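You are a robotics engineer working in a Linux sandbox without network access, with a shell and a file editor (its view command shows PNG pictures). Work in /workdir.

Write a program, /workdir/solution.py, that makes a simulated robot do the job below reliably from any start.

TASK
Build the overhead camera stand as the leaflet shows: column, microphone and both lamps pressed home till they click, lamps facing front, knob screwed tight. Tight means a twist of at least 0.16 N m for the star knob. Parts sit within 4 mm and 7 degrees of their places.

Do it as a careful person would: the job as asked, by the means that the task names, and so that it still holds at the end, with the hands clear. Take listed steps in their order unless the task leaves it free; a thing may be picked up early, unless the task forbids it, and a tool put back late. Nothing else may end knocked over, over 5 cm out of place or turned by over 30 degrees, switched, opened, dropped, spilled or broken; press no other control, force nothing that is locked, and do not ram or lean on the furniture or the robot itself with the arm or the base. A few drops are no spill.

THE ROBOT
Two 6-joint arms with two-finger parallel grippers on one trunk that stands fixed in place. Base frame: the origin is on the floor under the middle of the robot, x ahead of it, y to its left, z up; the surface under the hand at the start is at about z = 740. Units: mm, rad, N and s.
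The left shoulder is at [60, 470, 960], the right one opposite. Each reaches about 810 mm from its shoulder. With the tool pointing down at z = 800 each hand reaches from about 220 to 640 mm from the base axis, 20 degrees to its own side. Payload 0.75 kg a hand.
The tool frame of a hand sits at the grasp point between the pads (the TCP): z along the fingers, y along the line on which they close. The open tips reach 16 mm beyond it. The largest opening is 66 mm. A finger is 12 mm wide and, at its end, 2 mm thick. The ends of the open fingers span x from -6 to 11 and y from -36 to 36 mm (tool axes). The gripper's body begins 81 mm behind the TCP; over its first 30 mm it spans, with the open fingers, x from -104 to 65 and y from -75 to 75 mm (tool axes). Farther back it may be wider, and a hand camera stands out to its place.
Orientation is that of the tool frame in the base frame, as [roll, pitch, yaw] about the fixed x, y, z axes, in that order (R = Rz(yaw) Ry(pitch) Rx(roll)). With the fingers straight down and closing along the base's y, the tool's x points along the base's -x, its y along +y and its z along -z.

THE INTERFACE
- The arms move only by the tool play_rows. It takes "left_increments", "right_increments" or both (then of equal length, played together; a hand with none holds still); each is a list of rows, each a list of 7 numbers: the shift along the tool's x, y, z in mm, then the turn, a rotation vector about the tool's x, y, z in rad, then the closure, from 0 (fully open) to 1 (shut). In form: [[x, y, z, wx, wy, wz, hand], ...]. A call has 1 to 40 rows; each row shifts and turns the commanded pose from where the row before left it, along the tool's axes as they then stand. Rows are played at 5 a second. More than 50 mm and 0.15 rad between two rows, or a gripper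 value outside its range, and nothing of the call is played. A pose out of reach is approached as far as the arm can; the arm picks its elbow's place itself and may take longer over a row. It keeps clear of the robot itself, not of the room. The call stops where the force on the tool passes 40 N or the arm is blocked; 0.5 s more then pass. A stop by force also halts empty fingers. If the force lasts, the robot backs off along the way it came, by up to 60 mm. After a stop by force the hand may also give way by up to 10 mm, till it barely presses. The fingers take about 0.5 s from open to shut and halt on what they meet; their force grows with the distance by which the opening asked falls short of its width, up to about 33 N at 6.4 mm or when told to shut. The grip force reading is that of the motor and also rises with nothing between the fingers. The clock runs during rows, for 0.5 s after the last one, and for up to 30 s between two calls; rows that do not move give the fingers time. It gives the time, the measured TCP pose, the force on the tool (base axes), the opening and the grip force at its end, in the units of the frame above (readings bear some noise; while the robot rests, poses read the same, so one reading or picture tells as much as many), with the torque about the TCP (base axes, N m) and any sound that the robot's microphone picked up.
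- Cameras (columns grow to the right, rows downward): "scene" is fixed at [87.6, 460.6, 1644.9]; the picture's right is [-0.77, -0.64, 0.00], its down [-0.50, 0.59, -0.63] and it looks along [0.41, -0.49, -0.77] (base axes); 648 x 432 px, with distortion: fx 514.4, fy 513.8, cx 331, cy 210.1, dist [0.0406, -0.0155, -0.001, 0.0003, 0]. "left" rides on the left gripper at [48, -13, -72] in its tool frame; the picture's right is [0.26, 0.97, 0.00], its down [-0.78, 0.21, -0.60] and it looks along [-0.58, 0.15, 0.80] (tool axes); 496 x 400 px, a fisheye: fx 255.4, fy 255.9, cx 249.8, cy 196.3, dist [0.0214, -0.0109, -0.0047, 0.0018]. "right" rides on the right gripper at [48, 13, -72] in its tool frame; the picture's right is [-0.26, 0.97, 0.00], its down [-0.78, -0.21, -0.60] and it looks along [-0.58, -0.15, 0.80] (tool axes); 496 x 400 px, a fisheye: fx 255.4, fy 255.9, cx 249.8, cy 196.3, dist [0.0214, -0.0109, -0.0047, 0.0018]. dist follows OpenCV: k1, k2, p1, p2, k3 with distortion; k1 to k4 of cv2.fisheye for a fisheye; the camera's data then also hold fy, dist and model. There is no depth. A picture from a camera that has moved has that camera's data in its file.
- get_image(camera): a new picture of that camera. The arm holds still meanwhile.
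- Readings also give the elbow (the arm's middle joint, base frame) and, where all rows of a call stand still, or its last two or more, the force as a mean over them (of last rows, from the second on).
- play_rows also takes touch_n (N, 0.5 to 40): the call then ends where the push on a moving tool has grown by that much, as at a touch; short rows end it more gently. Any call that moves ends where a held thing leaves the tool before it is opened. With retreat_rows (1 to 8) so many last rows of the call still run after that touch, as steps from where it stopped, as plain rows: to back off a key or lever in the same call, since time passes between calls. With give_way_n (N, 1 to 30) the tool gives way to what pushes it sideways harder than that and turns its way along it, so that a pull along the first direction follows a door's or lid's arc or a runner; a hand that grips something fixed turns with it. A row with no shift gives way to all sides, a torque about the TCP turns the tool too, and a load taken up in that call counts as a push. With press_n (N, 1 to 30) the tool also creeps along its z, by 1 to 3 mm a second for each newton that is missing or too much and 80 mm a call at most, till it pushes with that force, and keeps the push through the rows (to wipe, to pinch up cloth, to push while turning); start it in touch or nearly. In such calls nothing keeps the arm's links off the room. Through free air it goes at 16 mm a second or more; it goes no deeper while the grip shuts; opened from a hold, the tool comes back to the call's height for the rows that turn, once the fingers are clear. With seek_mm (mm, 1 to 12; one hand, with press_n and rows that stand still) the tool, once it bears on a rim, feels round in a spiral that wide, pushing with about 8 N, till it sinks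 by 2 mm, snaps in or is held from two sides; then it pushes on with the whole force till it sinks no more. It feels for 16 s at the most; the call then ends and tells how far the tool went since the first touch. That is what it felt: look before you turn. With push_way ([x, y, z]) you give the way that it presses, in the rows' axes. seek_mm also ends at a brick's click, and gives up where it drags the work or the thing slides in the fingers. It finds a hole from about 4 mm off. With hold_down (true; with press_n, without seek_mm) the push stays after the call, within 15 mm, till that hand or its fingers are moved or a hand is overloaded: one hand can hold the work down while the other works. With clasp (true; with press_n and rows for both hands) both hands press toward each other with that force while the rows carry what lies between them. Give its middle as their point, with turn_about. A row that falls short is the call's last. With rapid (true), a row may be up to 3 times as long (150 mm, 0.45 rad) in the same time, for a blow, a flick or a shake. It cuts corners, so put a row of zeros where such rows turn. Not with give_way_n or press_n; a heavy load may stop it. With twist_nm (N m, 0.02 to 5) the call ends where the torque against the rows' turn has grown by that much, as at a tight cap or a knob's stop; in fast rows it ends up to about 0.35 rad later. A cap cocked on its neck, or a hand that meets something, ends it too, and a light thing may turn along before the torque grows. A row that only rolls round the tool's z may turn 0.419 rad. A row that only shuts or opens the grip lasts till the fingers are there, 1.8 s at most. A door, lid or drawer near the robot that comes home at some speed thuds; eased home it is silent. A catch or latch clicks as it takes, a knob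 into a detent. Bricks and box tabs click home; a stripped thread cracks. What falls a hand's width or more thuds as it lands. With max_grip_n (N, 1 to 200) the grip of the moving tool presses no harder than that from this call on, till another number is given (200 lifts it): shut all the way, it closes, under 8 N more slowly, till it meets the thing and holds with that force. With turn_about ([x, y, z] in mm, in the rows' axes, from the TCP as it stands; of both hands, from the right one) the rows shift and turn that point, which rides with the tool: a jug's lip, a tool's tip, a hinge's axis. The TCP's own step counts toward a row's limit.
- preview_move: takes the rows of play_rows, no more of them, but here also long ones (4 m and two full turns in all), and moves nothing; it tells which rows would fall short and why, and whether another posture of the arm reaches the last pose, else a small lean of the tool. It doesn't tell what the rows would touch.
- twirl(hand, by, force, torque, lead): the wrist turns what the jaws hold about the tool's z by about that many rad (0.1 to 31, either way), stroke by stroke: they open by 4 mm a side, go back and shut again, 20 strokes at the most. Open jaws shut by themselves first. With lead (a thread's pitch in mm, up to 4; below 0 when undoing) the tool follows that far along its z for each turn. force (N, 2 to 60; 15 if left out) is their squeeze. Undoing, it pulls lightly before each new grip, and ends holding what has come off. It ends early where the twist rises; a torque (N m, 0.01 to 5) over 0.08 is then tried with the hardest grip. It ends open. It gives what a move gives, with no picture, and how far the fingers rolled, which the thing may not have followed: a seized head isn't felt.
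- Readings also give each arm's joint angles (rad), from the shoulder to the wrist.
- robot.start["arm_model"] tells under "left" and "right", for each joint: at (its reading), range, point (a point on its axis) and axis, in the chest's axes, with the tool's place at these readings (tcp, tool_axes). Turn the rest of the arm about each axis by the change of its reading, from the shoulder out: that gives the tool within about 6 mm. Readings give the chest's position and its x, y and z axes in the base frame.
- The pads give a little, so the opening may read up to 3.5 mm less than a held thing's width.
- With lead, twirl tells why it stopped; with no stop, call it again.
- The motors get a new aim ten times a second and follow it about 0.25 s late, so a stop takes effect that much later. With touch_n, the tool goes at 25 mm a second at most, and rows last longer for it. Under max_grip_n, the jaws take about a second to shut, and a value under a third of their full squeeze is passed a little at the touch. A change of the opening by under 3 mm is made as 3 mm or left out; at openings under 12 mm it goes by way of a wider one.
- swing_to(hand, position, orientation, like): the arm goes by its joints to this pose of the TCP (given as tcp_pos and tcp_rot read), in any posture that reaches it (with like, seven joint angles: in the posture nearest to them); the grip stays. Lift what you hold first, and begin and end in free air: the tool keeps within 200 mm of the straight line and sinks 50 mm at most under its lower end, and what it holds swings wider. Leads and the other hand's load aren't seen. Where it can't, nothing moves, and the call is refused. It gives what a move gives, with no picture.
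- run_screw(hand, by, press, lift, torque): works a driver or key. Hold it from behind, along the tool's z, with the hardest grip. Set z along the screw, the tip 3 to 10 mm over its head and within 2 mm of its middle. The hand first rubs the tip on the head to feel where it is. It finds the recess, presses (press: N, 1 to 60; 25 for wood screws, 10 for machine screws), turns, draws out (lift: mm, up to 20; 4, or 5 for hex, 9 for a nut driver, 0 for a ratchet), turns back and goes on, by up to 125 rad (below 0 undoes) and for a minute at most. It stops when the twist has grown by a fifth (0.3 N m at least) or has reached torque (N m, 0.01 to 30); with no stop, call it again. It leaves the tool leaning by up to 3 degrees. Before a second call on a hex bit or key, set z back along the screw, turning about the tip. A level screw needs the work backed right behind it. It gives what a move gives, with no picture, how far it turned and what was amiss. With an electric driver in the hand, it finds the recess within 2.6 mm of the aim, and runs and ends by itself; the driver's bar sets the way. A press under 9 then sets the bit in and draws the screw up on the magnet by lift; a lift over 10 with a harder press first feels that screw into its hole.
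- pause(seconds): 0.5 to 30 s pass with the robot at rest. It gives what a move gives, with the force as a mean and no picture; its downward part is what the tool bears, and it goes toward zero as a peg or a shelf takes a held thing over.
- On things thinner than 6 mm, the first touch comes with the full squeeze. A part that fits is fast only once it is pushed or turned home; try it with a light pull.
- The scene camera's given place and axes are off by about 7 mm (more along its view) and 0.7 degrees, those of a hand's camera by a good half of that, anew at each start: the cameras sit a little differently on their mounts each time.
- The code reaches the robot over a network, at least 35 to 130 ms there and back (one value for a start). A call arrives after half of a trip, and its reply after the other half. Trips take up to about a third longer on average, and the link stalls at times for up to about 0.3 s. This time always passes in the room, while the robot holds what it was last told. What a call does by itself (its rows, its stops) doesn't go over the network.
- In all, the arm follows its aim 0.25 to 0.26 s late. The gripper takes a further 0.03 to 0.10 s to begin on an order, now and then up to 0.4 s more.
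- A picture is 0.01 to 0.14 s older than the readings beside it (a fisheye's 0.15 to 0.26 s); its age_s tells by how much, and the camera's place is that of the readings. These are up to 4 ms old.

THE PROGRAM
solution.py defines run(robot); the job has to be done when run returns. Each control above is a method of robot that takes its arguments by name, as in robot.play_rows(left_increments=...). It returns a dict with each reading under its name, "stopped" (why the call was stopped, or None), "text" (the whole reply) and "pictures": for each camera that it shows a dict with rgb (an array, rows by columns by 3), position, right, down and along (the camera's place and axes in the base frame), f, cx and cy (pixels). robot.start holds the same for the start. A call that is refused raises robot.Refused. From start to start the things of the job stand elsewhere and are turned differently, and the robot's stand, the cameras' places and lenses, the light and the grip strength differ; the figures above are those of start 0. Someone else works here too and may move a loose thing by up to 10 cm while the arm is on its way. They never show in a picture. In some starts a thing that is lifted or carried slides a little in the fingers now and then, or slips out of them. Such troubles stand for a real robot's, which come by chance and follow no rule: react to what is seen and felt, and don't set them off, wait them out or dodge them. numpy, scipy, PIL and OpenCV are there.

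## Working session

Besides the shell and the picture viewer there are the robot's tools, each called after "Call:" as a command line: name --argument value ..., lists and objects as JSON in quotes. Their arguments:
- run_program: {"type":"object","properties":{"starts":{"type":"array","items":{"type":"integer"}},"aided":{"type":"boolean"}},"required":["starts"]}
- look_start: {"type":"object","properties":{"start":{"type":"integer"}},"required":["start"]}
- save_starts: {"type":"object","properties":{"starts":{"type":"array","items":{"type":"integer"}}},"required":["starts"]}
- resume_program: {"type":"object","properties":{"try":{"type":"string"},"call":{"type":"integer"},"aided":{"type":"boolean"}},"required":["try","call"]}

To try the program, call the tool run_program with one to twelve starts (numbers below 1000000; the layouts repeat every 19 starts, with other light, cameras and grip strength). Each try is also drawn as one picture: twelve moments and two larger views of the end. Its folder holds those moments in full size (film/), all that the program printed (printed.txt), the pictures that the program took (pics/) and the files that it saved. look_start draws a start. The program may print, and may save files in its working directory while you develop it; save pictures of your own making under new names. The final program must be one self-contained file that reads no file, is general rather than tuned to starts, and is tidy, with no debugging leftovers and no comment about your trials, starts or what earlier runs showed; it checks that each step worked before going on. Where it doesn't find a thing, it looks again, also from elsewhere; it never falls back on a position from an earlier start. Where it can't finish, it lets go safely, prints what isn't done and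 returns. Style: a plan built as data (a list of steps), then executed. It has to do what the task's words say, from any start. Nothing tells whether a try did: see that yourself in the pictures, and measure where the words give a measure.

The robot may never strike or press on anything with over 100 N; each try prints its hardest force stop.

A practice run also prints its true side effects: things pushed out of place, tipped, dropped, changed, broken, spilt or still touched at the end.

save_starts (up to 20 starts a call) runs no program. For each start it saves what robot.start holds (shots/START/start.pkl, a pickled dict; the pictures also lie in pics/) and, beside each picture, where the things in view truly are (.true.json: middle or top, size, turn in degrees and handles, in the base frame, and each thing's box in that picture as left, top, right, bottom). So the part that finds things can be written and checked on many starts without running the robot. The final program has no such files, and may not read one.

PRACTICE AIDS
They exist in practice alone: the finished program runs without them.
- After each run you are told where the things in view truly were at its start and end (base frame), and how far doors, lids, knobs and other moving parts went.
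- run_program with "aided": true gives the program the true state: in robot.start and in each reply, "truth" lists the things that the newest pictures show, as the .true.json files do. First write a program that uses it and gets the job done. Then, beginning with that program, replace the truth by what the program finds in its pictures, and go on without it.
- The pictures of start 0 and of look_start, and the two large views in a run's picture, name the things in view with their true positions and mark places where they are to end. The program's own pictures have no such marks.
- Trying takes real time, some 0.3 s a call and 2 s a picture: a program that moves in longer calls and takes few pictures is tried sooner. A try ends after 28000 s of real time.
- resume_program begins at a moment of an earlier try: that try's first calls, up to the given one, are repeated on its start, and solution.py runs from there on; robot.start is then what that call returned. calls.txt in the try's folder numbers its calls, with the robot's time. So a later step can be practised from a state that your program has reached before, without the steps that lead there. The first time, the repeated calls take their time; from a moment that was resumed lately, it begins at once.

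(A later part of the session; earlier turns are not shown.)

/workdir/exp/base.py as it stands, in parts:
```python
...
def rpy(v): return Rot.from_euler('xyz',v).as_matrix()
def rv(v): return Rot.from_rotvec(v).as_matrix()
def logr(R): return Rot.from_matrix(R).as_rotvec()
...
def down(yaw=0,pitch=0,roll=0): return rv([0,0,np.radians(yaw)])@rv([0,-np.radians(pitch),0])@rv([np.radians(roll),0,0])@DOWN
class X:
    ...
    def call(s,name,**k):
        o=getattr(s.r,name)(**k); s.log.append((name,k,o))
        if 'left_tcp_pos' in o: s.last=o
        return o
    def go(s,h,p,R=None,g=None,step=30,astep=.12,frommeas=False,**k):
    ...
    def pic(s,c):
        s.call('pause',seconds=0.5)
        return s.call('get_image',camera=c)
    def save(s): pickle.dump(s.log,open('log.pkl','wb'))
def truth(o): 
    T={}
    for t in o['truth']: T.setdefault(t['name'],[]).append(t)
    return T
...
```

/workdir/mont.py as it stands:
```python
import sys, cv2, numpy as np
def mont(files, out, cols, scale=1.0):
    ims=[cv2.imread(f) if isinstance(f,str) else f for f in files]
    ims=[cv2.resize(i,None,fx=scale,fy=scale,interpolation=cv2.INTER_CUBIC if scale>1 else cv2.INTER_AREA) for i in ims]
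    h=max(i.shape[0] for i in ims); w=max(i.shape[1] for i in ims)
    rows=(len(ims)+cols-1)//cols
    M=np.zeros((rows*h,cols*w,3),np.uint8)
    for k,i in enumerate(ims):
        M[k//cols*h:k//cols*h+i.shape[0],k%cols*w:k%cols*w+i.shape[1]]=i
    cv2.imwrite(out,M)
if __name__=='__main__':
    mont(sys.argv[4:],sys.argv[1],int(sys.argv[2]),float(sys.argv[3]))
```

```bash
cd /workdir; python3 - <<'E'
import pickle,cv2,numpy as np,glob
from mont import mont
L=pickle.load(open('runs/004_start2/log.pkl','rb'))
seen=set()
for i,(n,k,o) in enumerate(L):
    for l in o['text'].split('\n'):
        key=l.split(':')[0][:40]
        if key not in seen: seen.add(key); 
        else: continue
        if i>2: print(i,l[:300])
ims=[]
for i,(n,k,o) in enumerate(L):
    if n=='get_image':
        im=cv2.rotate(cv2.cvtColor(o['pictures'][k['camera']]['rgb'],cv2.COLOR_RGB2BGR),cv2.ROTATE_180); cv2.putText(im,str(i),(5,20),0,.6,(0,255,255),2); ims.append(im)
print(len(ims))
mont(ims[:12],'tmp/a.png',4,1);mont(ims[12:27],'tmp/b.png',5,.8);mont(ims[27:],'tmp/c.png',5,.8)
E
awk '{print NR": "$0}' runs/004_start2/printed.txt | sed -n '1,14p;95,118p' | cut -c1-120
```

```text
4 left_mean force: [3.59, -1.1, 0.46]
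4 right_mean force: [0.91, 0.95, 1.69]
5 taken
7 right hand out of reach, approached as far as the arm can: row 3 (row 3: the arm is stretched; short by 6.0 mm and 0.052 rad)
205 left hand out of reach, approached as far as the arm can: row 5 (row 5: the arm is stretched; short by 6.0 mm and 0.087 rad)
45
1: left to [ 350.  400. 1000.] err [ 1.5 -3.  -3.6] [-0.5  0.3 -0. ] F [3.9, -0.7, 1.3] w 66.0 0.0 None [] t 3.2
2: right to [380.5 -42.6 900. ] err [ 0.8 -3.5  3.1] [-0.4  0.1 -0.1] F [-3.1, -4.9, -0.2] w 66.0 0.1 None [] t 4.9
3: right to [380.5 -42.6 856.5] err [3.2 0.6 9. ] [ 0.2 -0.4 -0.1] F [0.5, 0.0, 1.5] w 66.0 0.0 None [] t 5.9
4: right to [380.5 -42.6 900. ] err [ -1.1  -3.9 -19.9] [-1.9  1.2 -0.1] F [-0.4, -1.1, -2.1] w 66.0 0.0 None [] t 7.9
5: right to [439.7 -44.1 900. ] err [-29.2   0.7   2.4] [  0.  -16.6   0.1] F [-4.8, -4.0, -0.4] w 66.0 0.0 None [] t 9.
6: right to [439.7 -44.1 865. ] err [-21.4  -0.4   4.8] [ -0.3 -16.1  -0.1] F [-2.7, -3.0, 0.4] w 66.0 0.1 None [] t 10.
7: right to [439.7 -44.1 900. ] err [-27.7  -2.4 -20.1] [ -1.3 -15.4   0.1] F [4.3, 4.5, -0.6] w 66.0 0.1 None [] t 12.3
8: right to [ 424.6 -119.5  900. ] err [-28.8  -1.5 -16.2] [ -1.5 -14.7   0. ] F [3.6, 4.2, -0.3] w 66.0 0.0 None [] t 1
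9: right to [ 424.6 -119.5  900. ] err [-29.5  -2.  -15.5] [ -1.1 -15.3  -0.2] F [2.9, 4.1, -1.4] w 66.0 0.0 None [] t 1
10: right to [ 424.6 -119.5  856.5] err [-16.9   0.6   5.6] [  0.4 -16.4   0. ] F [0.0, -0.9, 0.5] w 66.0 0.0 None [] t 
11: right to [ 424.6 -119.5  900. ] err [-30.3  -4.3 -19.4] [ -1.4 -15.1   0. ] F [1.0, -0.1, -2.4] w 66.0 0.0 None [] t
12: right to [424.9   1.6 900. ] err [-27.6  -2.3  -2.4] [ -0.3 -16.4   0.4] F [-3.9, -7.3, -0.9] w 66.0 0.0 None [] t 2
13: right to [424.9   1.6 900. ] err [-27.6  -1.2  -2.2] [ -0.3 -16.2   0.2] F [-1.6, -1.6, 0.2] w 66.0 0.1 None [] t 25
14: right to [424.9   1.6 856.5] err [-16.9   1.1   5.6] [  0.2 -16.6   0.1] F [0.9, 1.0, 2.0] w 66.0 0.0 None [] t 26.0
95: right to [ 518.8 -467.   845. ] err [-21.1   1.8  25.5] [  0.6 -15.9  -0.2] F [-4.9, 0.3, 0.2] w 66.0 0.0 None [] t 
96: right to [ 518.8 -467.   880. ] err [-28.7   1.5   6.5] [  0.7 -14.5  -0.2] F [2.0, -0.7, -1.5] w 66.0 0.1 None [] t
97: right to [ 500.6 -570.   880. ] err [-25.    3.2   6.2] [  1.1 -14.4  -0.1] F [3.7, -1.8, -0.6] w 66.0 0.1 None [] t
98: right to [ 500.6 -570.   880. ] err [-28.7   3.4  17.4] [  0.6 -16.   -0.5] F [-2.8, 2.2, 0.5] w 66.0 0.2 None [] t 
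99: right to [ 500.6 -570.   845. ] err [-19.8   2.6  20.6] [  0.8 -15.8  -0.3] F [-2.9, 0.3, 0.6] w 66.0 0.2 None [] t 
100: right to [ 350. -400. 1000.] err [-52.    0.9 -29.7] [  0.3 -15.9   0.1] F [2.9, 1.6, -1.1] w 66.0 0.0 None [] t 18
101: left to [319.3 204.7 950. ] err [-4.3  3.3  2.8] [-0.4  0.2  0.1] F [-3.4, 2.6, -0.8] w 66.0 0.0 None [] t 181.7
102: left to [319.3 204.7 830. ] err [ 1.4 -4.2  8.9] [-1.  -0.6  0. ] F [0.5, -1.2, 1.6] w 66.0 0.2 None [] t 183.0
103: left to [319.3 204.7 950. ] err [ -2.2   1.7 -10.3] [ 0.8  0.7 -0.1] F [-1.3, 1.0, -2.5] w 66.0 0.2 None [] t 185.5
104: left to [370.1 205.6 950. ] err [-1.8  0.1  2.9] [-0.4 -0.8 -0.1] F [-4.9, 3.4, -0.4] w 66.0 0.0 None [] t 187.2
105: left to [370.1 205.6 845.3] err [ 2.3 -4.4  7.9] [-1.  -0.6  0.1] F [0.9, -0.8, 1.6] w 66.0 0.1 None [] t 188.6
106: left to [370.1 205.6 950. ] err [ -2.2   0.8 -13.1] [ 0.6  1.6 -0.3] F [-0.5, -0.4, -1.6] w 66.0 0.1 None [] t 191.
107: left to [361.4 179.9 950. ] err [ 1.  -1.2 -6.6] [ 0.2  1.2 -0.1] F [3.5, -3.2, -0.3] w 66.0 0.1 None [] t 193.3
108: left to [361.4 179.9 830. ] err [ 3.8 -3.2  8.4] [-1.1 -0.5  0.2] F [1.4, -1.3, 1.6] w 66.0 0.1 None [] t 194.7
109: left to [361.4 179.9 950. ] err [ -2.5   2.2 -12.1] [ 0.5  1.3 -0.1] F [0.1, 0.7, -2.7] w 66.0 0.0 None [] t 197.1
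110: left to [335.3 115.7 950. ] err [-1.5  3.2  3.7] [-0.3  0.   0.4] F [-2.4, 3.1, -0.4] w 66.0 0.0 None [] t 199.3
111: left to [335.3 115.7 830. ] err [ 2.5 -5.1 11.5] [-1.1 -0.7 -0.2] F [0.5, -0.5, 1.6] w 66.0 0.1 None [] t 200.6
112: left to [335.3 115.7 950. ] err [ -1.4   1.6 -12.1] [ 1.1  0.6 -0.3] F [0.0, -0.1, -1.7] w 66.0 0.0 None [] t 203.2
113: left to [386.1 116.6 950. ] err [-1.4 -0.3  3.6] [-0.5 -0.8 -0.3] F [-6.8, 5.5, -1.1] w 66.0 0.0 None [] t 204.9
114: left to [386.1 116.6 845.3] err [ 1.5 -3.9 10.3] [-0.9 -0.7 -0.1] F [2.2, -1.2, 1.4] w 66.0 0.1 None [] t 206.3
115: left to [386.1 116.6 950. ] err [ -2.9  -0.8 -17. ] [ 0.9  1.7 -0.2] F [-1.9, 0.9, -2.9] w 66.0 0.1 None [] t 208.7
116: left to [377.4  90.9 950. ] err [  0.6  -1.1 -10. ] [ 0.4  1.3 -0.3] F [5.0, -5.1, 1.4] w 66.0 0.0 None [] t 211.1
117: left to [377.4  90.9 830. ] err [ 1.1 -3.2 11.4] [-1.3 -0.4 -0.2] F [1.8, -1.2, 1.8] w 66.0 0.0 None [] t 212.4
118: left to [377.4  90.9 950. ] err [ -2.2   0.5 -15.3] [ 0.9  1.3 -0.3] F [-0.9, 0.9, -2.1] w 66.0 0.0 None [] t 214.9
```

View /workdir/tmp/a.png

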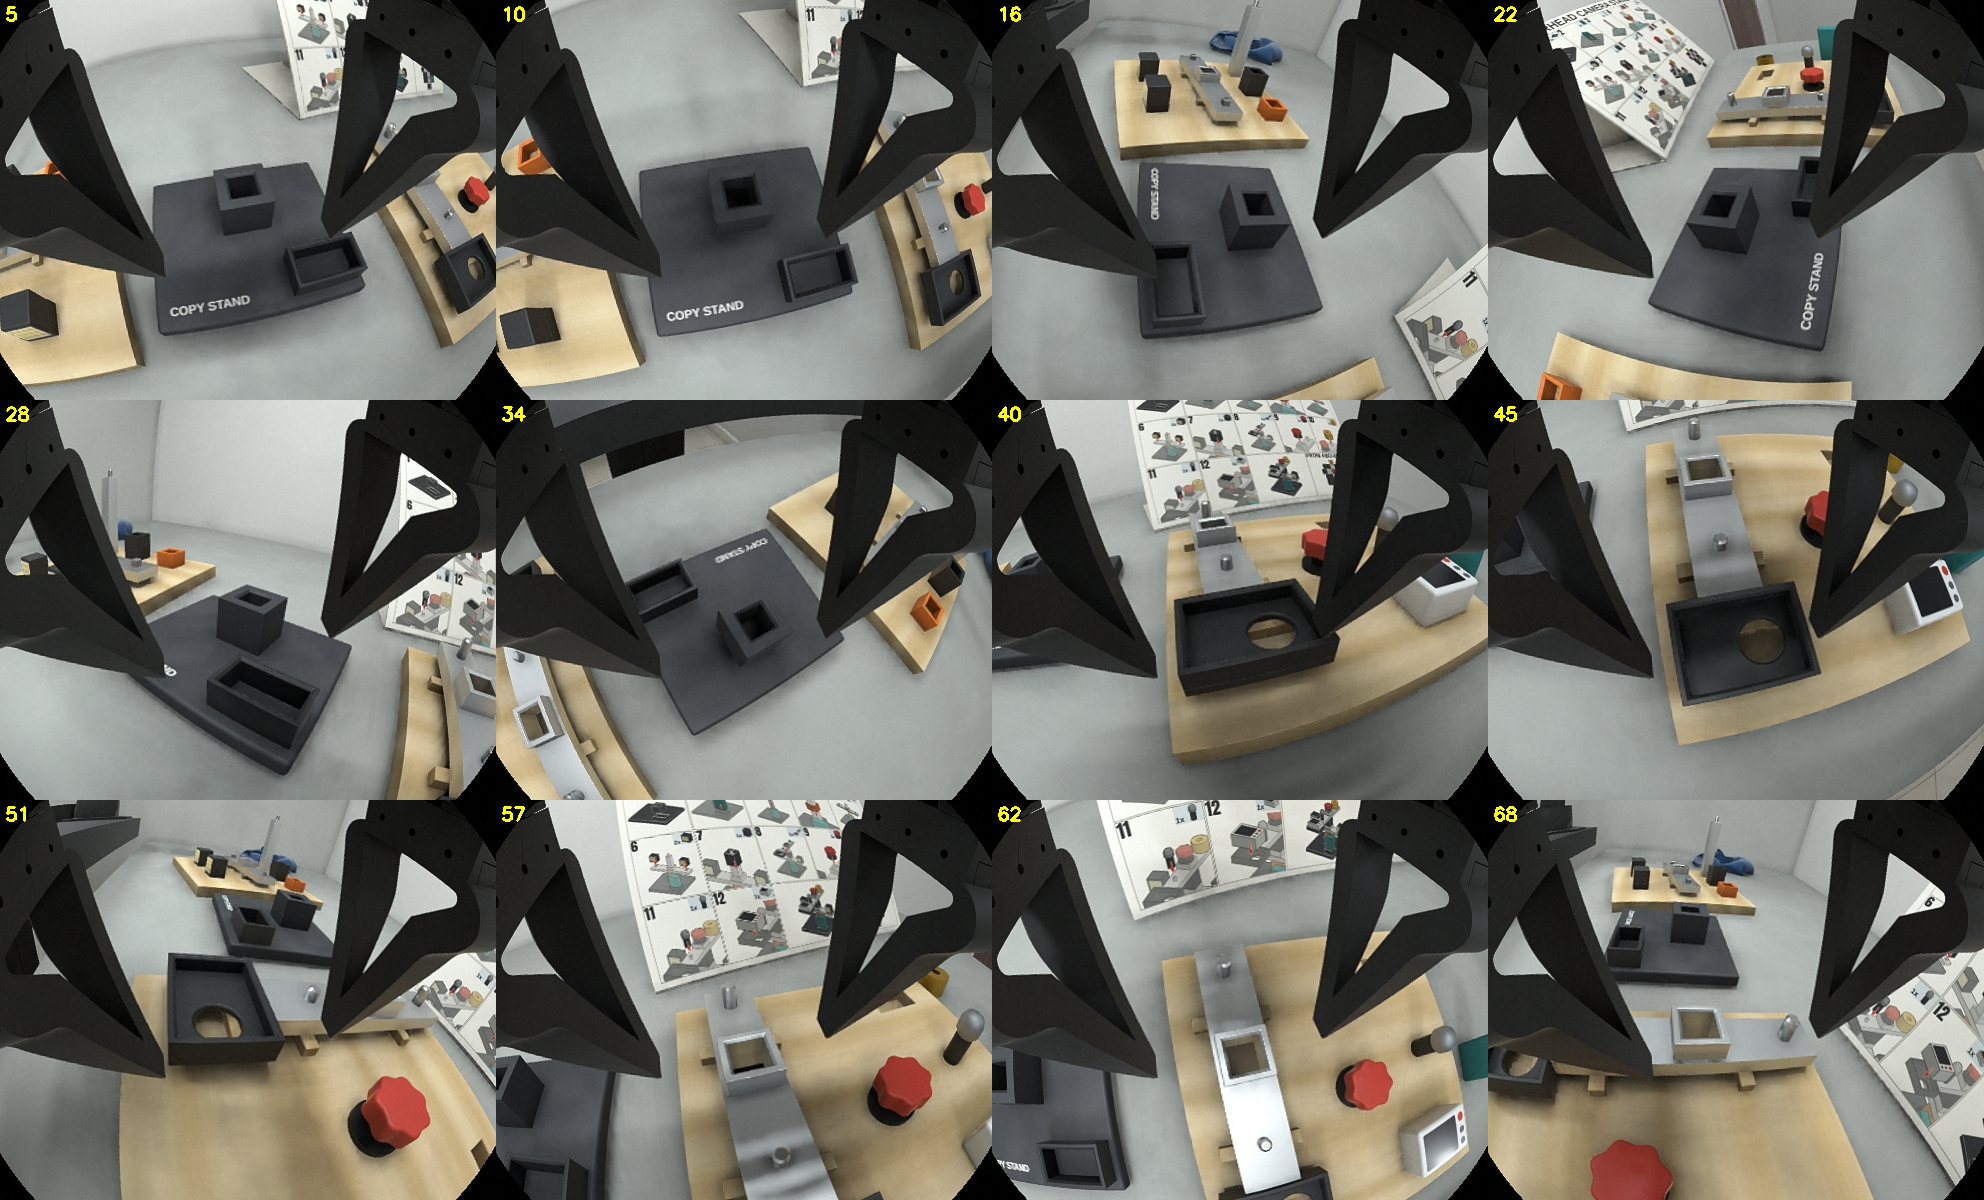

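View /workdir/tmp/b.png

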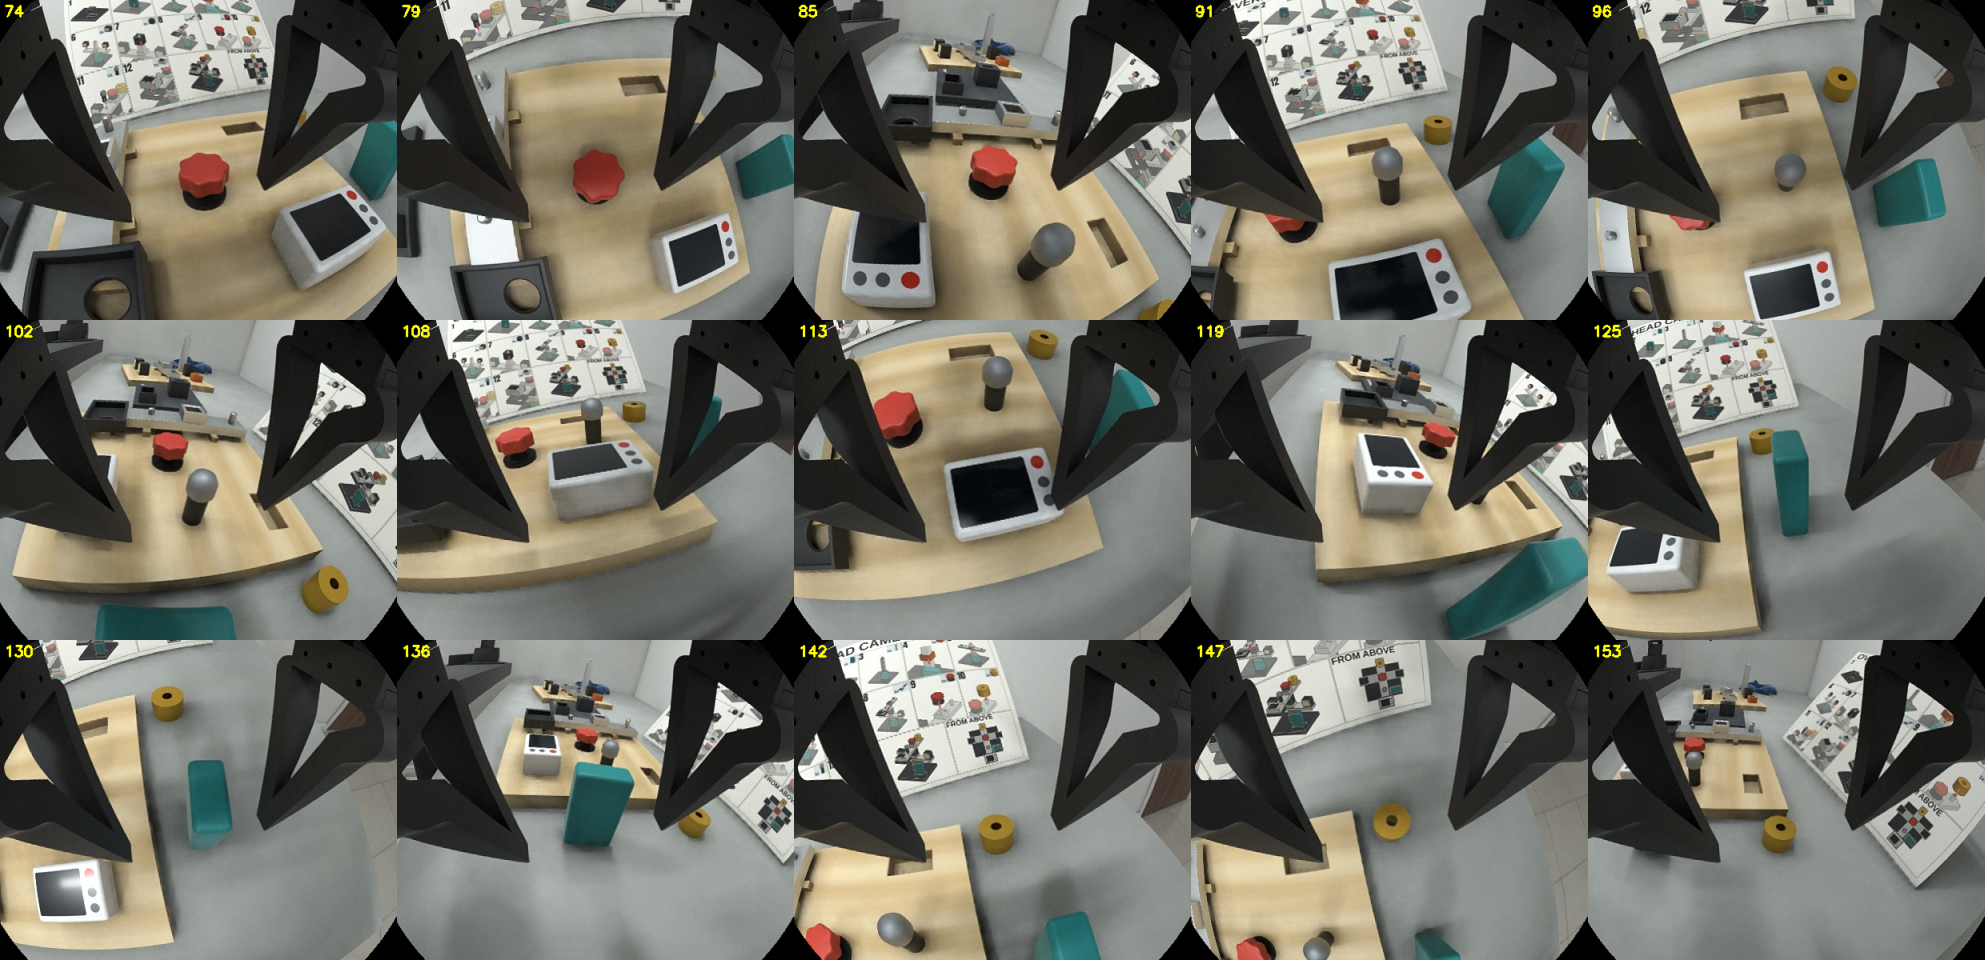

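View /workdir/tmp/c.png

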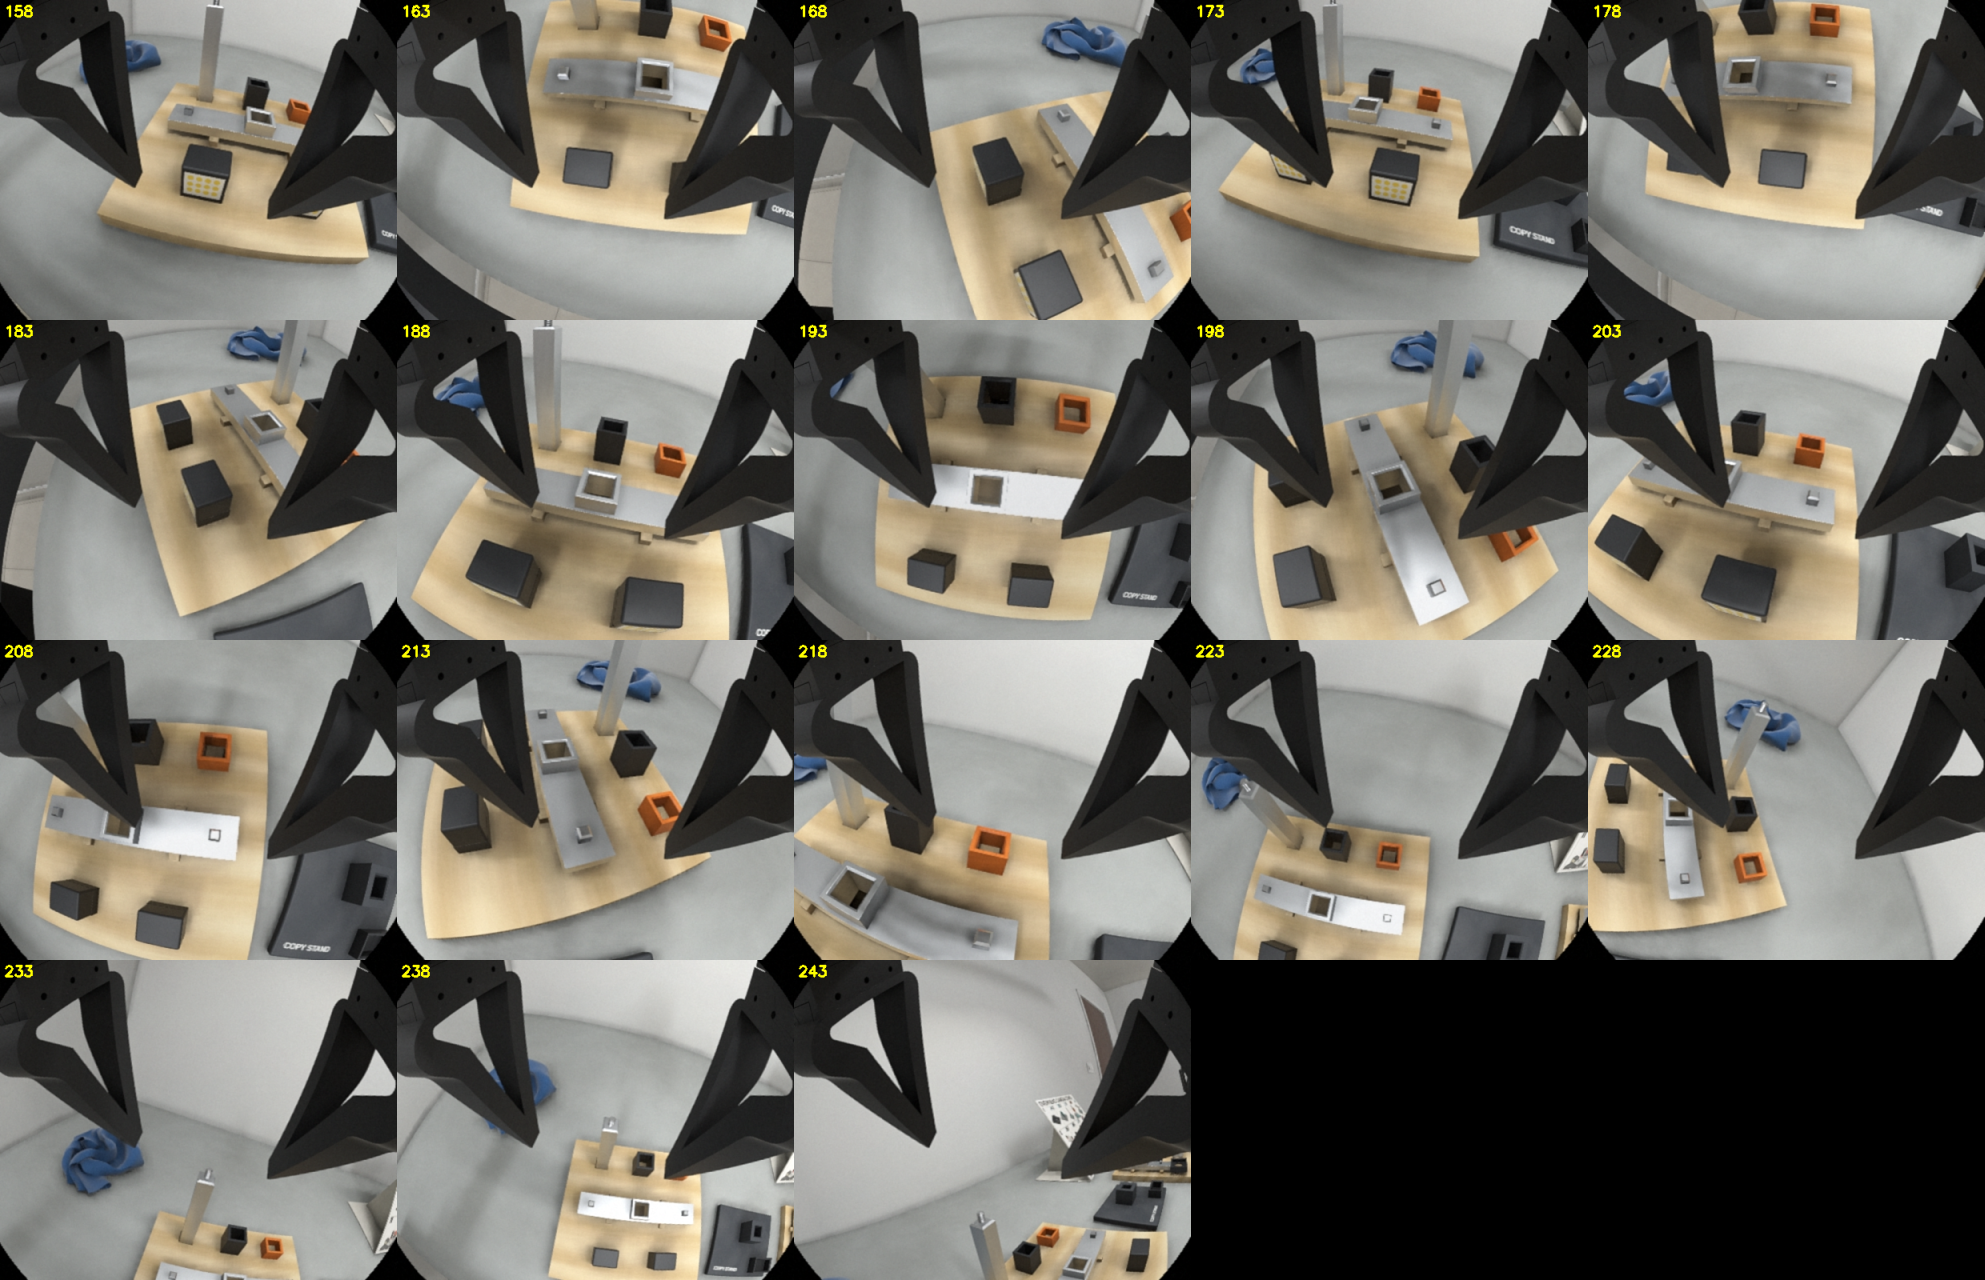

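```bash
cd /workdir; ls -la --time-style=full-iso runs/004_start2/ | head -12; cat > exp/kin0.py <<'E'
import pickle,numpy as np,sys
sys.path.insert(0,'/workdir/exp')
from base import *
np.set_printoptions(precision=3,suppress=True,linewidth=160)
L=pickle.load(open('/workdir/runs/004_start2/log.pkl','rb'))
AM=L[0][2]['arm_model']
def fk(m,q):
    R=np.eye(3);t=np.zeros(3)
    for i in range(7):
        a=np.array(m['axis'][i]);
        if not a.any(): continue
        a=a/np.linalg.norm(a); p=np.array(m['point'][i]); Q=rv(a*(q[i]-m['at'][i]))
        t=t+R@(p-Q@p); R=R@Q
    return R@np.array(m['tcp'])+t+[0,0,960], R@np.array(m['tool_axes']).T
if __name__=='__main__':
  for h in('left','right'):
    m=AM[h]; E=[]
    for n,k,o in L:
        if h+'_tcp_pos' in o:
            p,R=fk(m,o[h+'_joint angles']); E.append([*(p-o[h+'_tcp_pos']),*np.degrees(logr(R@rpy(o[h+'_tcp_rot']).T))])
    print(h,np.mean(E,0),np.std(E,0))
    P=np.array(m['point']);print([np.linalg.norm(P[i+1]-P[i]) for i in range(6)],np.linalg.norm(P[6]-m['tcp']),np.linalg.norm(P[5]-m['tcp']))
    p,R=fk(m,np.zeros(7));print(p,R)
    R=np.eye(3);t=np.zeros(3)
    for i in range(7):
        a=np.array(m['axis'][i]);
        if not a.any(): continue
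        p=np.array(m['point'][i]); print(i,R@a,R@p+t); Q=rv(a*(0-m['at'][i]))
        t=t+R@(p-Q@p); R=R@Q
E
python3 exp/kin0.py
```

```text
total 30628
drwxr-xr-x 4 agent agent     4096 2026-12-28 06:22:53.630964218 +0000 .
drwxr-xr-x 5 agent agent     4096 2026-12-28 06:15:39.870983698 +0000 ..
-rw-r--r-- 1 agent agent     4969 1970-01-01 00:00:00.000000000 +0000 calls.txt
drwxr-xr-x 2 agent agent     4096 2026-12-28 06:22:53.594964220 +0000 film
-rw-r--r-- 1 agent agent  1451619 1970-01-01 00:00:00.000000000 +0000 film.png
-rw-r--r-- 1 agent agent 29857802 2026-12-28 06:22:37.450964945 +0000 log.pkl
drwxr-xr-x 2 agent agent     4096 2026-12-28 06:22:37.377781153 +0000 pics
-rw-r--r-- 1 agent agent    18251 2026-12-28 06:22:35.014965054 +0000 printed.txt
-rw-r--r-- 1 agent agent     3503 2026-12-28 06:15:39.878735631 +0000 solution.py
left [ 0.013 -0.043 -0.077  0.011  0.002  0.004] [0.187 0.163 0.291 0.048 0.054 0.04 ]
[np.float64(48.0), np.float64(0.0), np.float64(305.7992805746933), np.float64(200.05901629269303), np.float64(99.93572934641544), np.float64(104.71193819235704)] 95.01094673773123 199.7228830154422
[ 119.426  470.02  1759.662] [[ 1.     0.001 -0.001]
 [-0.001  1.    -0.   ]
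 [ 0.001  0.     1.   ]]
0 [ 0.  0. -1.] [ 60. 470. -48.]
1 [0. 1. 0.] [ 60. 470.   0.]
3 [ 0.  1. -0.] [119.561 469.984 299.943]
4 [-0. -0. -1.] [119.494 470.018 500.002]
5 [-0.  1.  0.] [119.564 469.98  599.938]
6 [-0.  0. -1.] [119.53  470.019 704.649]
right [ 0.047  0.054  0.016 -0.001 -0.002  0.015] [0.231 0.214 0.244 0.05  0.053 0.053]
[np.float64(48.1), np.float64(0.0), np.float64(305.8256365970649), np.float64(199.94071621358165), np.float64(100.05028735590919), np.float64(104.80620210655475)] 95.00515775472402 199.81131099114486
[ 119.362 -470.031 1759.777] [[ 1.    -0.001 -0.001]
 [ 0.001  1.    -0.   ]
 [ 0.001  0.     1.   ]]
0 [0. 0. 1.] [  60.  -470.   -48.1]
1 [-0.  1.  0.] [  60. -470.    0.]
3 [-0.  1. -0.] [ 119.534 -470.022  299.975]
4 [ 0. -0.  1.] [ 119.517 -470.012  499.916]
5 [-0.  1.  0.] [ 119.463 -470.072  599.966]
6 [ 0. -0.  1.] [ 119.452 -470.011  704.772]
```

```bash
cd /workdir; cat > exp/kin.py <<'E'
import numpy as np
from base import rv,logr,rpy
SH={'left':np.array([60.,470,960]),'right':np.array([60.,-470,960])}
SG={'left':np.array([-1,1,1,-1,1,-1.]),'right':np.ones(6)}
def Rz(a): c,s=np.cos(a),np.sin(a); return np.array([[c,-s,0],[s,c,0],[0,0,1.]])
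def Ry(a): c,s=np.cos(a),np.sin(a); return np.array([[c,0,s],[0,1,0],[-s,0,c]])
def fk(h,q,jac=False):
    q=np.array(q)*SG[h]; R0=Rz(q[0]); R1=R0@Ry(q[1]); e=SH[h]+R1@[59.55,0,300]; R2=R1@Ry(q[2]); w=e+R2@[0,0,300]
    R3=R2@Rz(q[3]); R4=R3@Ry(q[4]); R=R4@Rz(q[5]); p=w+R[:,2]*199.8
    if not jac: return p,R
    ax=np.array([[0,0,1],R0[:,1],R0[:,1],R2[:,2],R3[:,1],R[:,2]])*SG[h][:,None]; pt=np.array([SH[h],SH[h],e,w,w,w])
    return p,R,np.vstack([np.cross(ax,p-pt).T,ax.T])
def ik(h,p,R,q0):
    q=np.array(q0,float)
    for _ in range(30):
        a,A,J=fk(h,q,True); e=np.r_[p-a,logr(R@A.T)]
        if np.abs(e*[1,1,1,200,200,200]).max()<.01:break
        d=np.linalg.lstsq(J,e,rcond=None)[0]; q+=d/max(1,np.abs(d).max()/.3)
    return q
def jq(o,h): return np.array(o[h+'_joint angles'])[[0,1,3,4,5,6]]
E
cat > exp/fr.py <<'E'
import pickle,sys
from kin import *
np.set_printoptions(precision=1,suppress=True,linewidth=180)
L=pickle.load(open('/workdir/runs/004_start2/log.pkl','rb'))
h='left'; o=L[0][2]; p,R=np.array(o[h+'_tcp_pos']),rpy(o[h+'_tcp_rot']); ql=jq(o,h)
for i,(n,k,o) in enumerate(L[:204]):
    if n=='play_rows' and h+'_increments' in k:
        for r in k[h+'_increments']: p=p+R@r[:3]; R=R@rv(r[3:6])
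    elif n!='pause' or i<155: continue
    q=jq(o,h); qc=ik(h,p,R,q); J=fk(h,q,True)[2]
    F=np.r_[np.array(o.get(h+'_mean force',o[h+'_wrist_force']))/1000,o[h+'_ft_torque']]
    print(i,n[:5],'moved',(q-ql)*1000//1,'cmd-q mrad',(qc-q)*1000,'tau*10',J.T@F*10); ql=q
E
cd exp; python3 fr.py | head -42
```

```text
1 play_ moved [-740. -801. 1000.   10. -212. -741.] cmd-q mrad [ -2.2 -11.4  -0.  -10.    9.    0.8] tau*10 [ -1.   -3.7 -15.6  -1.   -9.1   0.2]
155 play_ moved [ 628.  176.  -35. -151. -256.  693.] cmd-q mrad [  1.2  21.4 -16.9  -9.6  -1.7   2.7] tau*10 [ 1.9  4.3 16.3  2.2  9.5  0.2]
156 play_ moved [   4.  220.  148.  -61. -383.   86.] cmd-q mrad [-2.8 21.5  5.9 -6.8 -4.6  4.9] tau*10 [ 1.4 -6.6 -8.   0.4 -2.   0.3]
157 pause moved [ 0.  2.  1.  0. -5.  2.] cmd-q mrad [-2.8 19.5  3.9 -6.8 -0.6  2.9] tau*10 [ 1.  -7.2 -8.1  0.1 -1.6  0.1]
159 play_ moved [  -3. -185. -150.   51.  370.  -86.] cmd-q mrad [ -0.8 -15.6 -16.9  -0.6  14.3  -0.3] tau*10 [ 0.9  8.8 11.7  1.2  2.9  0.1]
160 play_ moved [-305.  468. -644.  453.  742. -370.] cmd-q mrad [ -1.9  18.3 -17.2   1.   14.    3.6] tau*10 [ 2.1  1.3 14.3 -1.9  9.4  0.3]
161 play_ moved [  -2.  143.  102.    1. -236.  -76.] cmd-q mrad [ -0.9  11.9  11.7 -10.   -6.6  -1.2] tau*10 [-0.  -6.7 -5.4  2.3  0.5  0.1]
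162 pause moved [ 0.  3.  0.  0. -4. -3.] cmd-q mrad [ -0.9   8.9  11.7 -10.   -3.6   0.8] tau*10 [-1.  -6.4 -4.7  0.8  1.   0. ]
164 play_ moved [   0. -102. -107.    2.  246.   70.] cmd-q mrad [ -0.9 -25.7 -13.2  -2.    7.   10.6] tau*10 [ 2.3  5.4  2.5 -0.2 -2.4  0.1]
165 play_ moved [ 197. -291.  320. -293. -536. 1246.] cmd-q mrad [  5.3 -21.9   7.2 -14.   -2.8  12.5] tau*10 [ -0.3   1.5 -11.9  -0.   -8.4  -0.2]
166 play_ moved [   0.  140.  167.   -4. -347.    4.] cmd-q mrad [  5.3  14.1   9.6 -10.   -3.1   8.5] tau*10 [-0.3 -7.8 -9.8  0.1 -2.6  0.2]
167 pause moved [ 0.  2.  1.  0. -3.  0.] cmd-q mrad [  5.3  12.1   8.6 -10.   -1.1   8.5] tau*10 [-1.7 -9.4 -9.3 -0.4 -1.9  0.1]
169 play_ moved [   2. -148. -141.    0.  332.    0.] cmd-q mrad [  3.3 -16.9 -20.8 -10.   13.2   8.5] tau*10 [-2.6 10.1  7.6 -1.  -0.5  0.2]
170 play_ moved [ 208.    1.  -51. -162.  -75. -777.] cmd-q mrad [  2.2  16.3 -10.6  -3.4  -0.7  -2.7] tau*10 [-0.3  3.  13.2  0.8  8.9  0. ]
171 play_ moved [   4.  173.  143.  -37. -328.   58.] cmd-q mrad [-1.8 17.9 13.3 -3.9 -9.2  7.2] tau*10 [-0.6 -6.9 -5.7 -0.6 -0.4  0. ]
172 pause moved [ 0.  2.  0.  0. -4.  0.] cmd-q mrad [-1.8 15.9 13.3 -3.9 -6.2  7.2] tau*10 [ 0.1 -8.2 -7.9 -0.6 -1.4 -0.1]
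174 play_ moved [   0. -140. -140.   31.  320.  -63.] cmd-q mrad [ -1.8 -18.7 -13.6   1.6   9.3   0.3] tau*10 [ 0.9  6.3  3.6  0.4 -1.2 -0.4]
175 play_ moved [-290.  505. -818.  539.  808. -268.] cmd-q mrad [ -3.6  17.8 -15.6   5.1  10.5   8.7] tau*10 [ 6.1  4.9 16.5 -0.9 14.2 -0.1]
176 play_ moved [  -3.   86.  165.  -22. -243.  -96.] cmd-q mrad [-1.6 13.8 14.7 -5.2 -7.  -1. ] tau*10 [-3.8 -8.4 -8.1  1.  -2.4  0. ]
177 pause moved [ 0.  2.  2.  0. -2.  0.] cmd-q mrad [-1.6 11.8 12.7 -5.2 -6.  -1. ] tau*10 [-1.  -8.  -6.9  1.8 -1.4  0.2]
179 play_ moved [   2.  -45. -168.   32.  246.   97.] cmd-q mrad [ -3.6 -27.2 -15.6  -5.9   8.4   6.7] tau*10 [ 3.5 12.9  8.4 -1.3 -0.3 -0.2]
180 play_ moved [ 182. -318.  428. -379. -562. 1149.] cmd-q mrad [  4.8 -25.3   8.9 -14.   -3.1  13. ] tau*10 [ -2.8  -7.4 -20.8  -0.9 -13.2   0. ]
181 play_ moved [   4.   85.  194.   -2. -323.    3.] cmd-q mrad [  0.8  21.3   3.8 -12.   -2.6  10. ] tau*10 [ -3.2 -10.3 -10.7  -0.9  -3.1   0.1]
182 pause moved [ 0.  2.  5. -4. -5.  2.] cmd-q mrad [ 0.8 19.3 -1.2 -9.   2.4  8. ] tau*10 [-0.2 -7.4 -7.2  0.4 -1.6  0.3]
184 play_ moved [   0.  -89. -178.    0.  314.    0.] cmd-q mrad [  0.8 -24.3 -13.1  -9.    9.9   8. ] tau*10 [0.3 9.6 8.2 0.2 1.4 0.3]
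185 play_ moved [ -114.  -214.   322.  -126.  -244. -1112.] cmd-q mrad [ -4.5 -25.8  14.3 -12.8  -6.5  -2.6] tau*10 [  1.9   2.3 -12.    0.7  -8.8   0.1]
186 play_ moved [  -4.  129.  169.  -28. -336.   46.] cmd-q mrad [ -1.5  17.9  11.5 -17.2  -8.    9.1] tau*10 [ 2.8 -2.8 -5.   0.9 -1.7  0.2]
187 pause moved [ 0.  2.  1.  0. -4.  0.] cmd-q mrad [ -1.5  15.9  10.5 -17.2  -5.    9.1] tau*10 [ 1.  -8.  -7.5  0.5 -1.4  0.3]
189 play_ moved [   0. -140. -137.   22.  316.  -50.] cmd-q mrad [ -1.5 -16.8 -19.7  -7.8  14.5   0.4] tau*10 [ 0.4 11.1  9.2  0.6  1.1  0.1]
190 play_ moved [ -222.   677. -1153.   462.  1028.  -137.] cmd-q mrad [  -5.5  266.3 -515.2   86.7  262.7  126.8] tau*10 [ 5.7  2.6 10.6  0.7 13.3 -0. ]
191 play_ moved [   0.   20.  273.  -43. -291. -101.] cmd-q mrad [ -5.5  35.3 -26.3  -1.4  32.1  -0.4] tau*10 [ -2.1 -10.3  -8.2   1.   -2.1   0.5]
192 pause moved [ 0.  2.  0.  0. -1. -2.] cmd-q mrad [ -5.5  33.3 -26.3  -1.4  33.1   0.6] tau*10 [-0.3 -9.1 -6.8  1.4 -1.6  0. ]
194 play_ moved [   0.  -11. -227.   39.  267.   91.] cmd-q mrad [ -5.5 -26.1   4.1  -6.3  20.1  -5.9] tau*10 [ 2.3  6.3  4.8 -1.   1.5  0.1]
195 play_ moved [ 156. -450.  703. -334. -736. 1082.] cmd-q mrad [ -3.9  -7.7 -24.5  -3.   28.7   1.3] tau*10 [ -3.4  -4.  -18.5  -1.3 -13.2   0. ]
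196 play_ moved [   0.   93.  182.   -5. -319.    2.] cmd-q mrad [ -3.9  24.8 -11.    2.   24.9  -0.7] tau*10 [-3.9 -9.4 -9.8 -1.1 -2.9  0.2]
197 pause moved [ 0.  2.  0.  0. -1.  0.] cmd-q mrad [ -3.9  22.8 -12.    2.   25.9  -0.7] tau*10 [-0.9 -9.3 -7.7 -0.  -1.6  0. ]
199 play_ moved [   2. -105. -150.    0.  297.    2.] cmd-q mrad [ -5.9   1.3 -57.5   2.   49.7  -2.7] tau*10 [-2.3  8.3  5.  -1.1 -0.8  0.1]
200 play_ moved [ 145.  -72.  114. -141. -162. -851.] cmd-q mrad [ -6.8  -7.8 -29.1   8.2  32.8 -23.1] tau*10 [  3.6  -1.5 -17.3   0.7 -12.4   0.2]
201 play_ moved [   0.  112.  161.  -29. -311.   45.] cmd-q mrad [ -6.8  23.4 -11.3  12.6  24.2 -15.7] tau*10 [  0.5 -11.  -11.6  -0.3  -3.5   0.1]
202 pause moved [ 0.  2.  2.  0. -3.  0.] cmd-q mrad [ -6.8  21.4 -13.3  12.6  26.2 -15.7] tau*10 [-0.1 -9.7 -8.5 -0.7 -1.9 -0. ]
```

```bash
cd /workdir
sed -i 's/        print(h,.to.,/        s.note(h,"to",/' exp/base.py
cat >> exp/base.py <<'E'
def _note(s,*a): open('notes.txt','a').write(' '.join(str(b) for b in a)+'\n')
X.note=_note
def _raw(s,h,rows,label='',**k):
    o=s.call('play_rows',**{h+'_increments':[[float(v) for v in r]+[s.g[h]] for r in rows]},**k)
    std=('clock','left_','right_','chest','left joints','right joints')
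    s.note(label,k,o[h+'_tcp_pos'],o[h+'_tcp_rot'],'F',o[h+'_wrist_force'],o.get(h+'_mean force'),'t',o['clock'],o['stopped'],[l for l in o['text'].split('\n') if not l.startswith(std)])
    return o
X.raw=_raw
E
cat exp/base.py - > solution.py <<'E'
def run(robot):
    x=X(robot); T=truth(robot.start); h='right'; Z=[0]*6
    try:
        x.note(x.call('preview_move',right_increments=[[0,0,100,0,0,0,0],[-600,0,0,0,0,0,0]]))
        x.go('left',[350,400,1000],down(0))
        x.go(h,[380,-30,900],down(0),g=1)
        x.go(h,[380,-30,790],down(0),g=1)
        x.raw(h,[[0,0,10,0,0,0]]*8,'touch',touch_n=3)
        x.raw(h,[Z]*4,'still')
        for i in range(6): x.raw(h,[[0,0,10,0,0,0],Z,Z,Z],'deeper')
        x.raw(h,[[0,0,-30,0,0,0]]*3+[Z,Z,Z],'up90')
        x.raw(h,[[0,0,10,0,0,0]]*8,'touch',touch_n=3)
        x.raw(h,[Z]*10,'press10',press_n=10)
        x.raw(h,[Z]*4,'still')
        x.raw(h,[Z]*15,'press30',press_n=30)
        x.raw(h,[Z]*4,'still')
        x.raw(h,[[0,0,-20,0,0,0]]*2+[Z,Z,Z],'up40')
        x.raw(h,[[0,0,-20,0,0,0]]*2+[Z,Z,Z],'up40')
        x.raw(h,[[0,0,10,0,0,0]]*20,'force stop')
        x.raw(h,[Z]*4,'still')
        x.raw(h,[[0,0,-30,0,0,0]]*3+[Z,Z,Z],'up90')
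        o=x.call('swing_to',hand=h,position=[430,-60,880],orientation=list(Rot.from_matrix(down(21,35)).as_euler('xyz'))); x.note(o['text'])
        x.cmd[h]=(np.array([430.,-60,880]),down(21,35))
        x.go(h,[540,-20,830],g=0); x.pic(h)
        x.go(h,[550,-15,772]); x.pic(h)
        x.g[h]=1; x.raw(h,[Z]*5,'grip'); x.pic(h)
        for i in range(4):
            x.go(h,x.cmd[h][0]+[-30,0,0],step=8); o=x.pic(h); x.note(truth(o).get('camera stand base'))
        x.g[h]=0; x.raw(h,[Z]*5,'open')
        x.go(h,x.cmd[h][0]+[-30,0,100]); x.pic(h)
    finally:
        x.save()
E
```

```text
(no output)
```

Call:
run_program --starts '[0]' --aided true

```text
start 0: the program ran to its end; ended at 61 s after 49 calls; force stops 5, the hardest at 52 N; side effects: none; picture: runs/005_start0/film.png
truly, at the start (base frame, mm): camera stand base middle [531.0, -23.0, 766.0], turned -69.0 degrees; battery pack middle [289.0, -289.0, 777.0], turned 160.0 degrees; short spacer middle [587.0, 181.0, 769.0], turned -86.0 degrees; lamp bar middle [502.0, 245.0, 779.0], turned -86.0 degrees; long spacer middle [582.0, 250.0, 778.0], turned -86.0 degrees; camera boom middle [471.0, -190.0, 781.0], turned -90.0 degrees; counterweight middle [569.0, -343.0, 770.0], turned 90.0 degrees; small camera middle [390.0, -330.0, 766.0], turned -90.0 degrees; square column middle [577.0, 320.0, 824.0], turned -86.0 degrees; little lamp middle [419.0, 284.0, 776.0], turned -86.0 degrees; little lamp middle [426.0, 194.0, 776.0], turned -86.0 degrees; star knob middle [460.0, -270.0, 771.0], turned -90.0 degrees; microphone middle [470.0, -345.0, 781.0], turned -90.0 degrees; boom parts board middle [465.0, -270.0, 753.0], turned -90.0 degrees; column parts board middle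 [497.0, 244.0, 753.0], turned -86.0 degrees; leaflet middle [721.0, -365.0, 873.0], turned -91.0 degrees
truly, at the end (base frame, mm): camera stand base middle [491.0, -37.0, 766.0], turned -73.0 degrees; battery pack middle [289.0, -289.0, 777.0], turned 160.0 degrees; short spacer middle [587.0, 181.0, 769.0], turned -86.0 degrees; lamp bar middle [502.0, 245.0, 779.0], turned -86.0 degrees; long spacer middle [582.0, 250.0, 778.0], turned -86.0 degrees; camera boom middle [471.0, -190.0, 781.0], turned -90.0 degrees; counterweight middle [569.0, -343.0, 770.0], turned 90.0 degrees; small camera middle [390.0, -330.0, 766.0], turned -90.0 degrees; square column middle [577.0, 320.0, 824.0], turned -86.0 degrees; little lamp middle [419.0, 284.0, 776.0], turned -86.0 degrees; little lamp middle [426.0, 194.0, 776.0], turned -86.0 degrees; star knob middle [460.0, -270.0, 771.0], turned -90.0 degrees; microphone middle [470.0, -345.0, 781.0], turned -90.0 degrees; boom parts board middle [465.0, -270.0, 753.0], turned -90.0 degrees; column parts board middle [497.0, 244.0, 753.0], turned -86.0 degrees; blue drape middle [665.0, 563.0, 758.0], its own corners [[631.0, 576.0, 741.0], [566.0, 503.0, 759.0], [724.0, 551.0, 741.0], [685.0, 647.0, 741.0]], 28% lying open
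```

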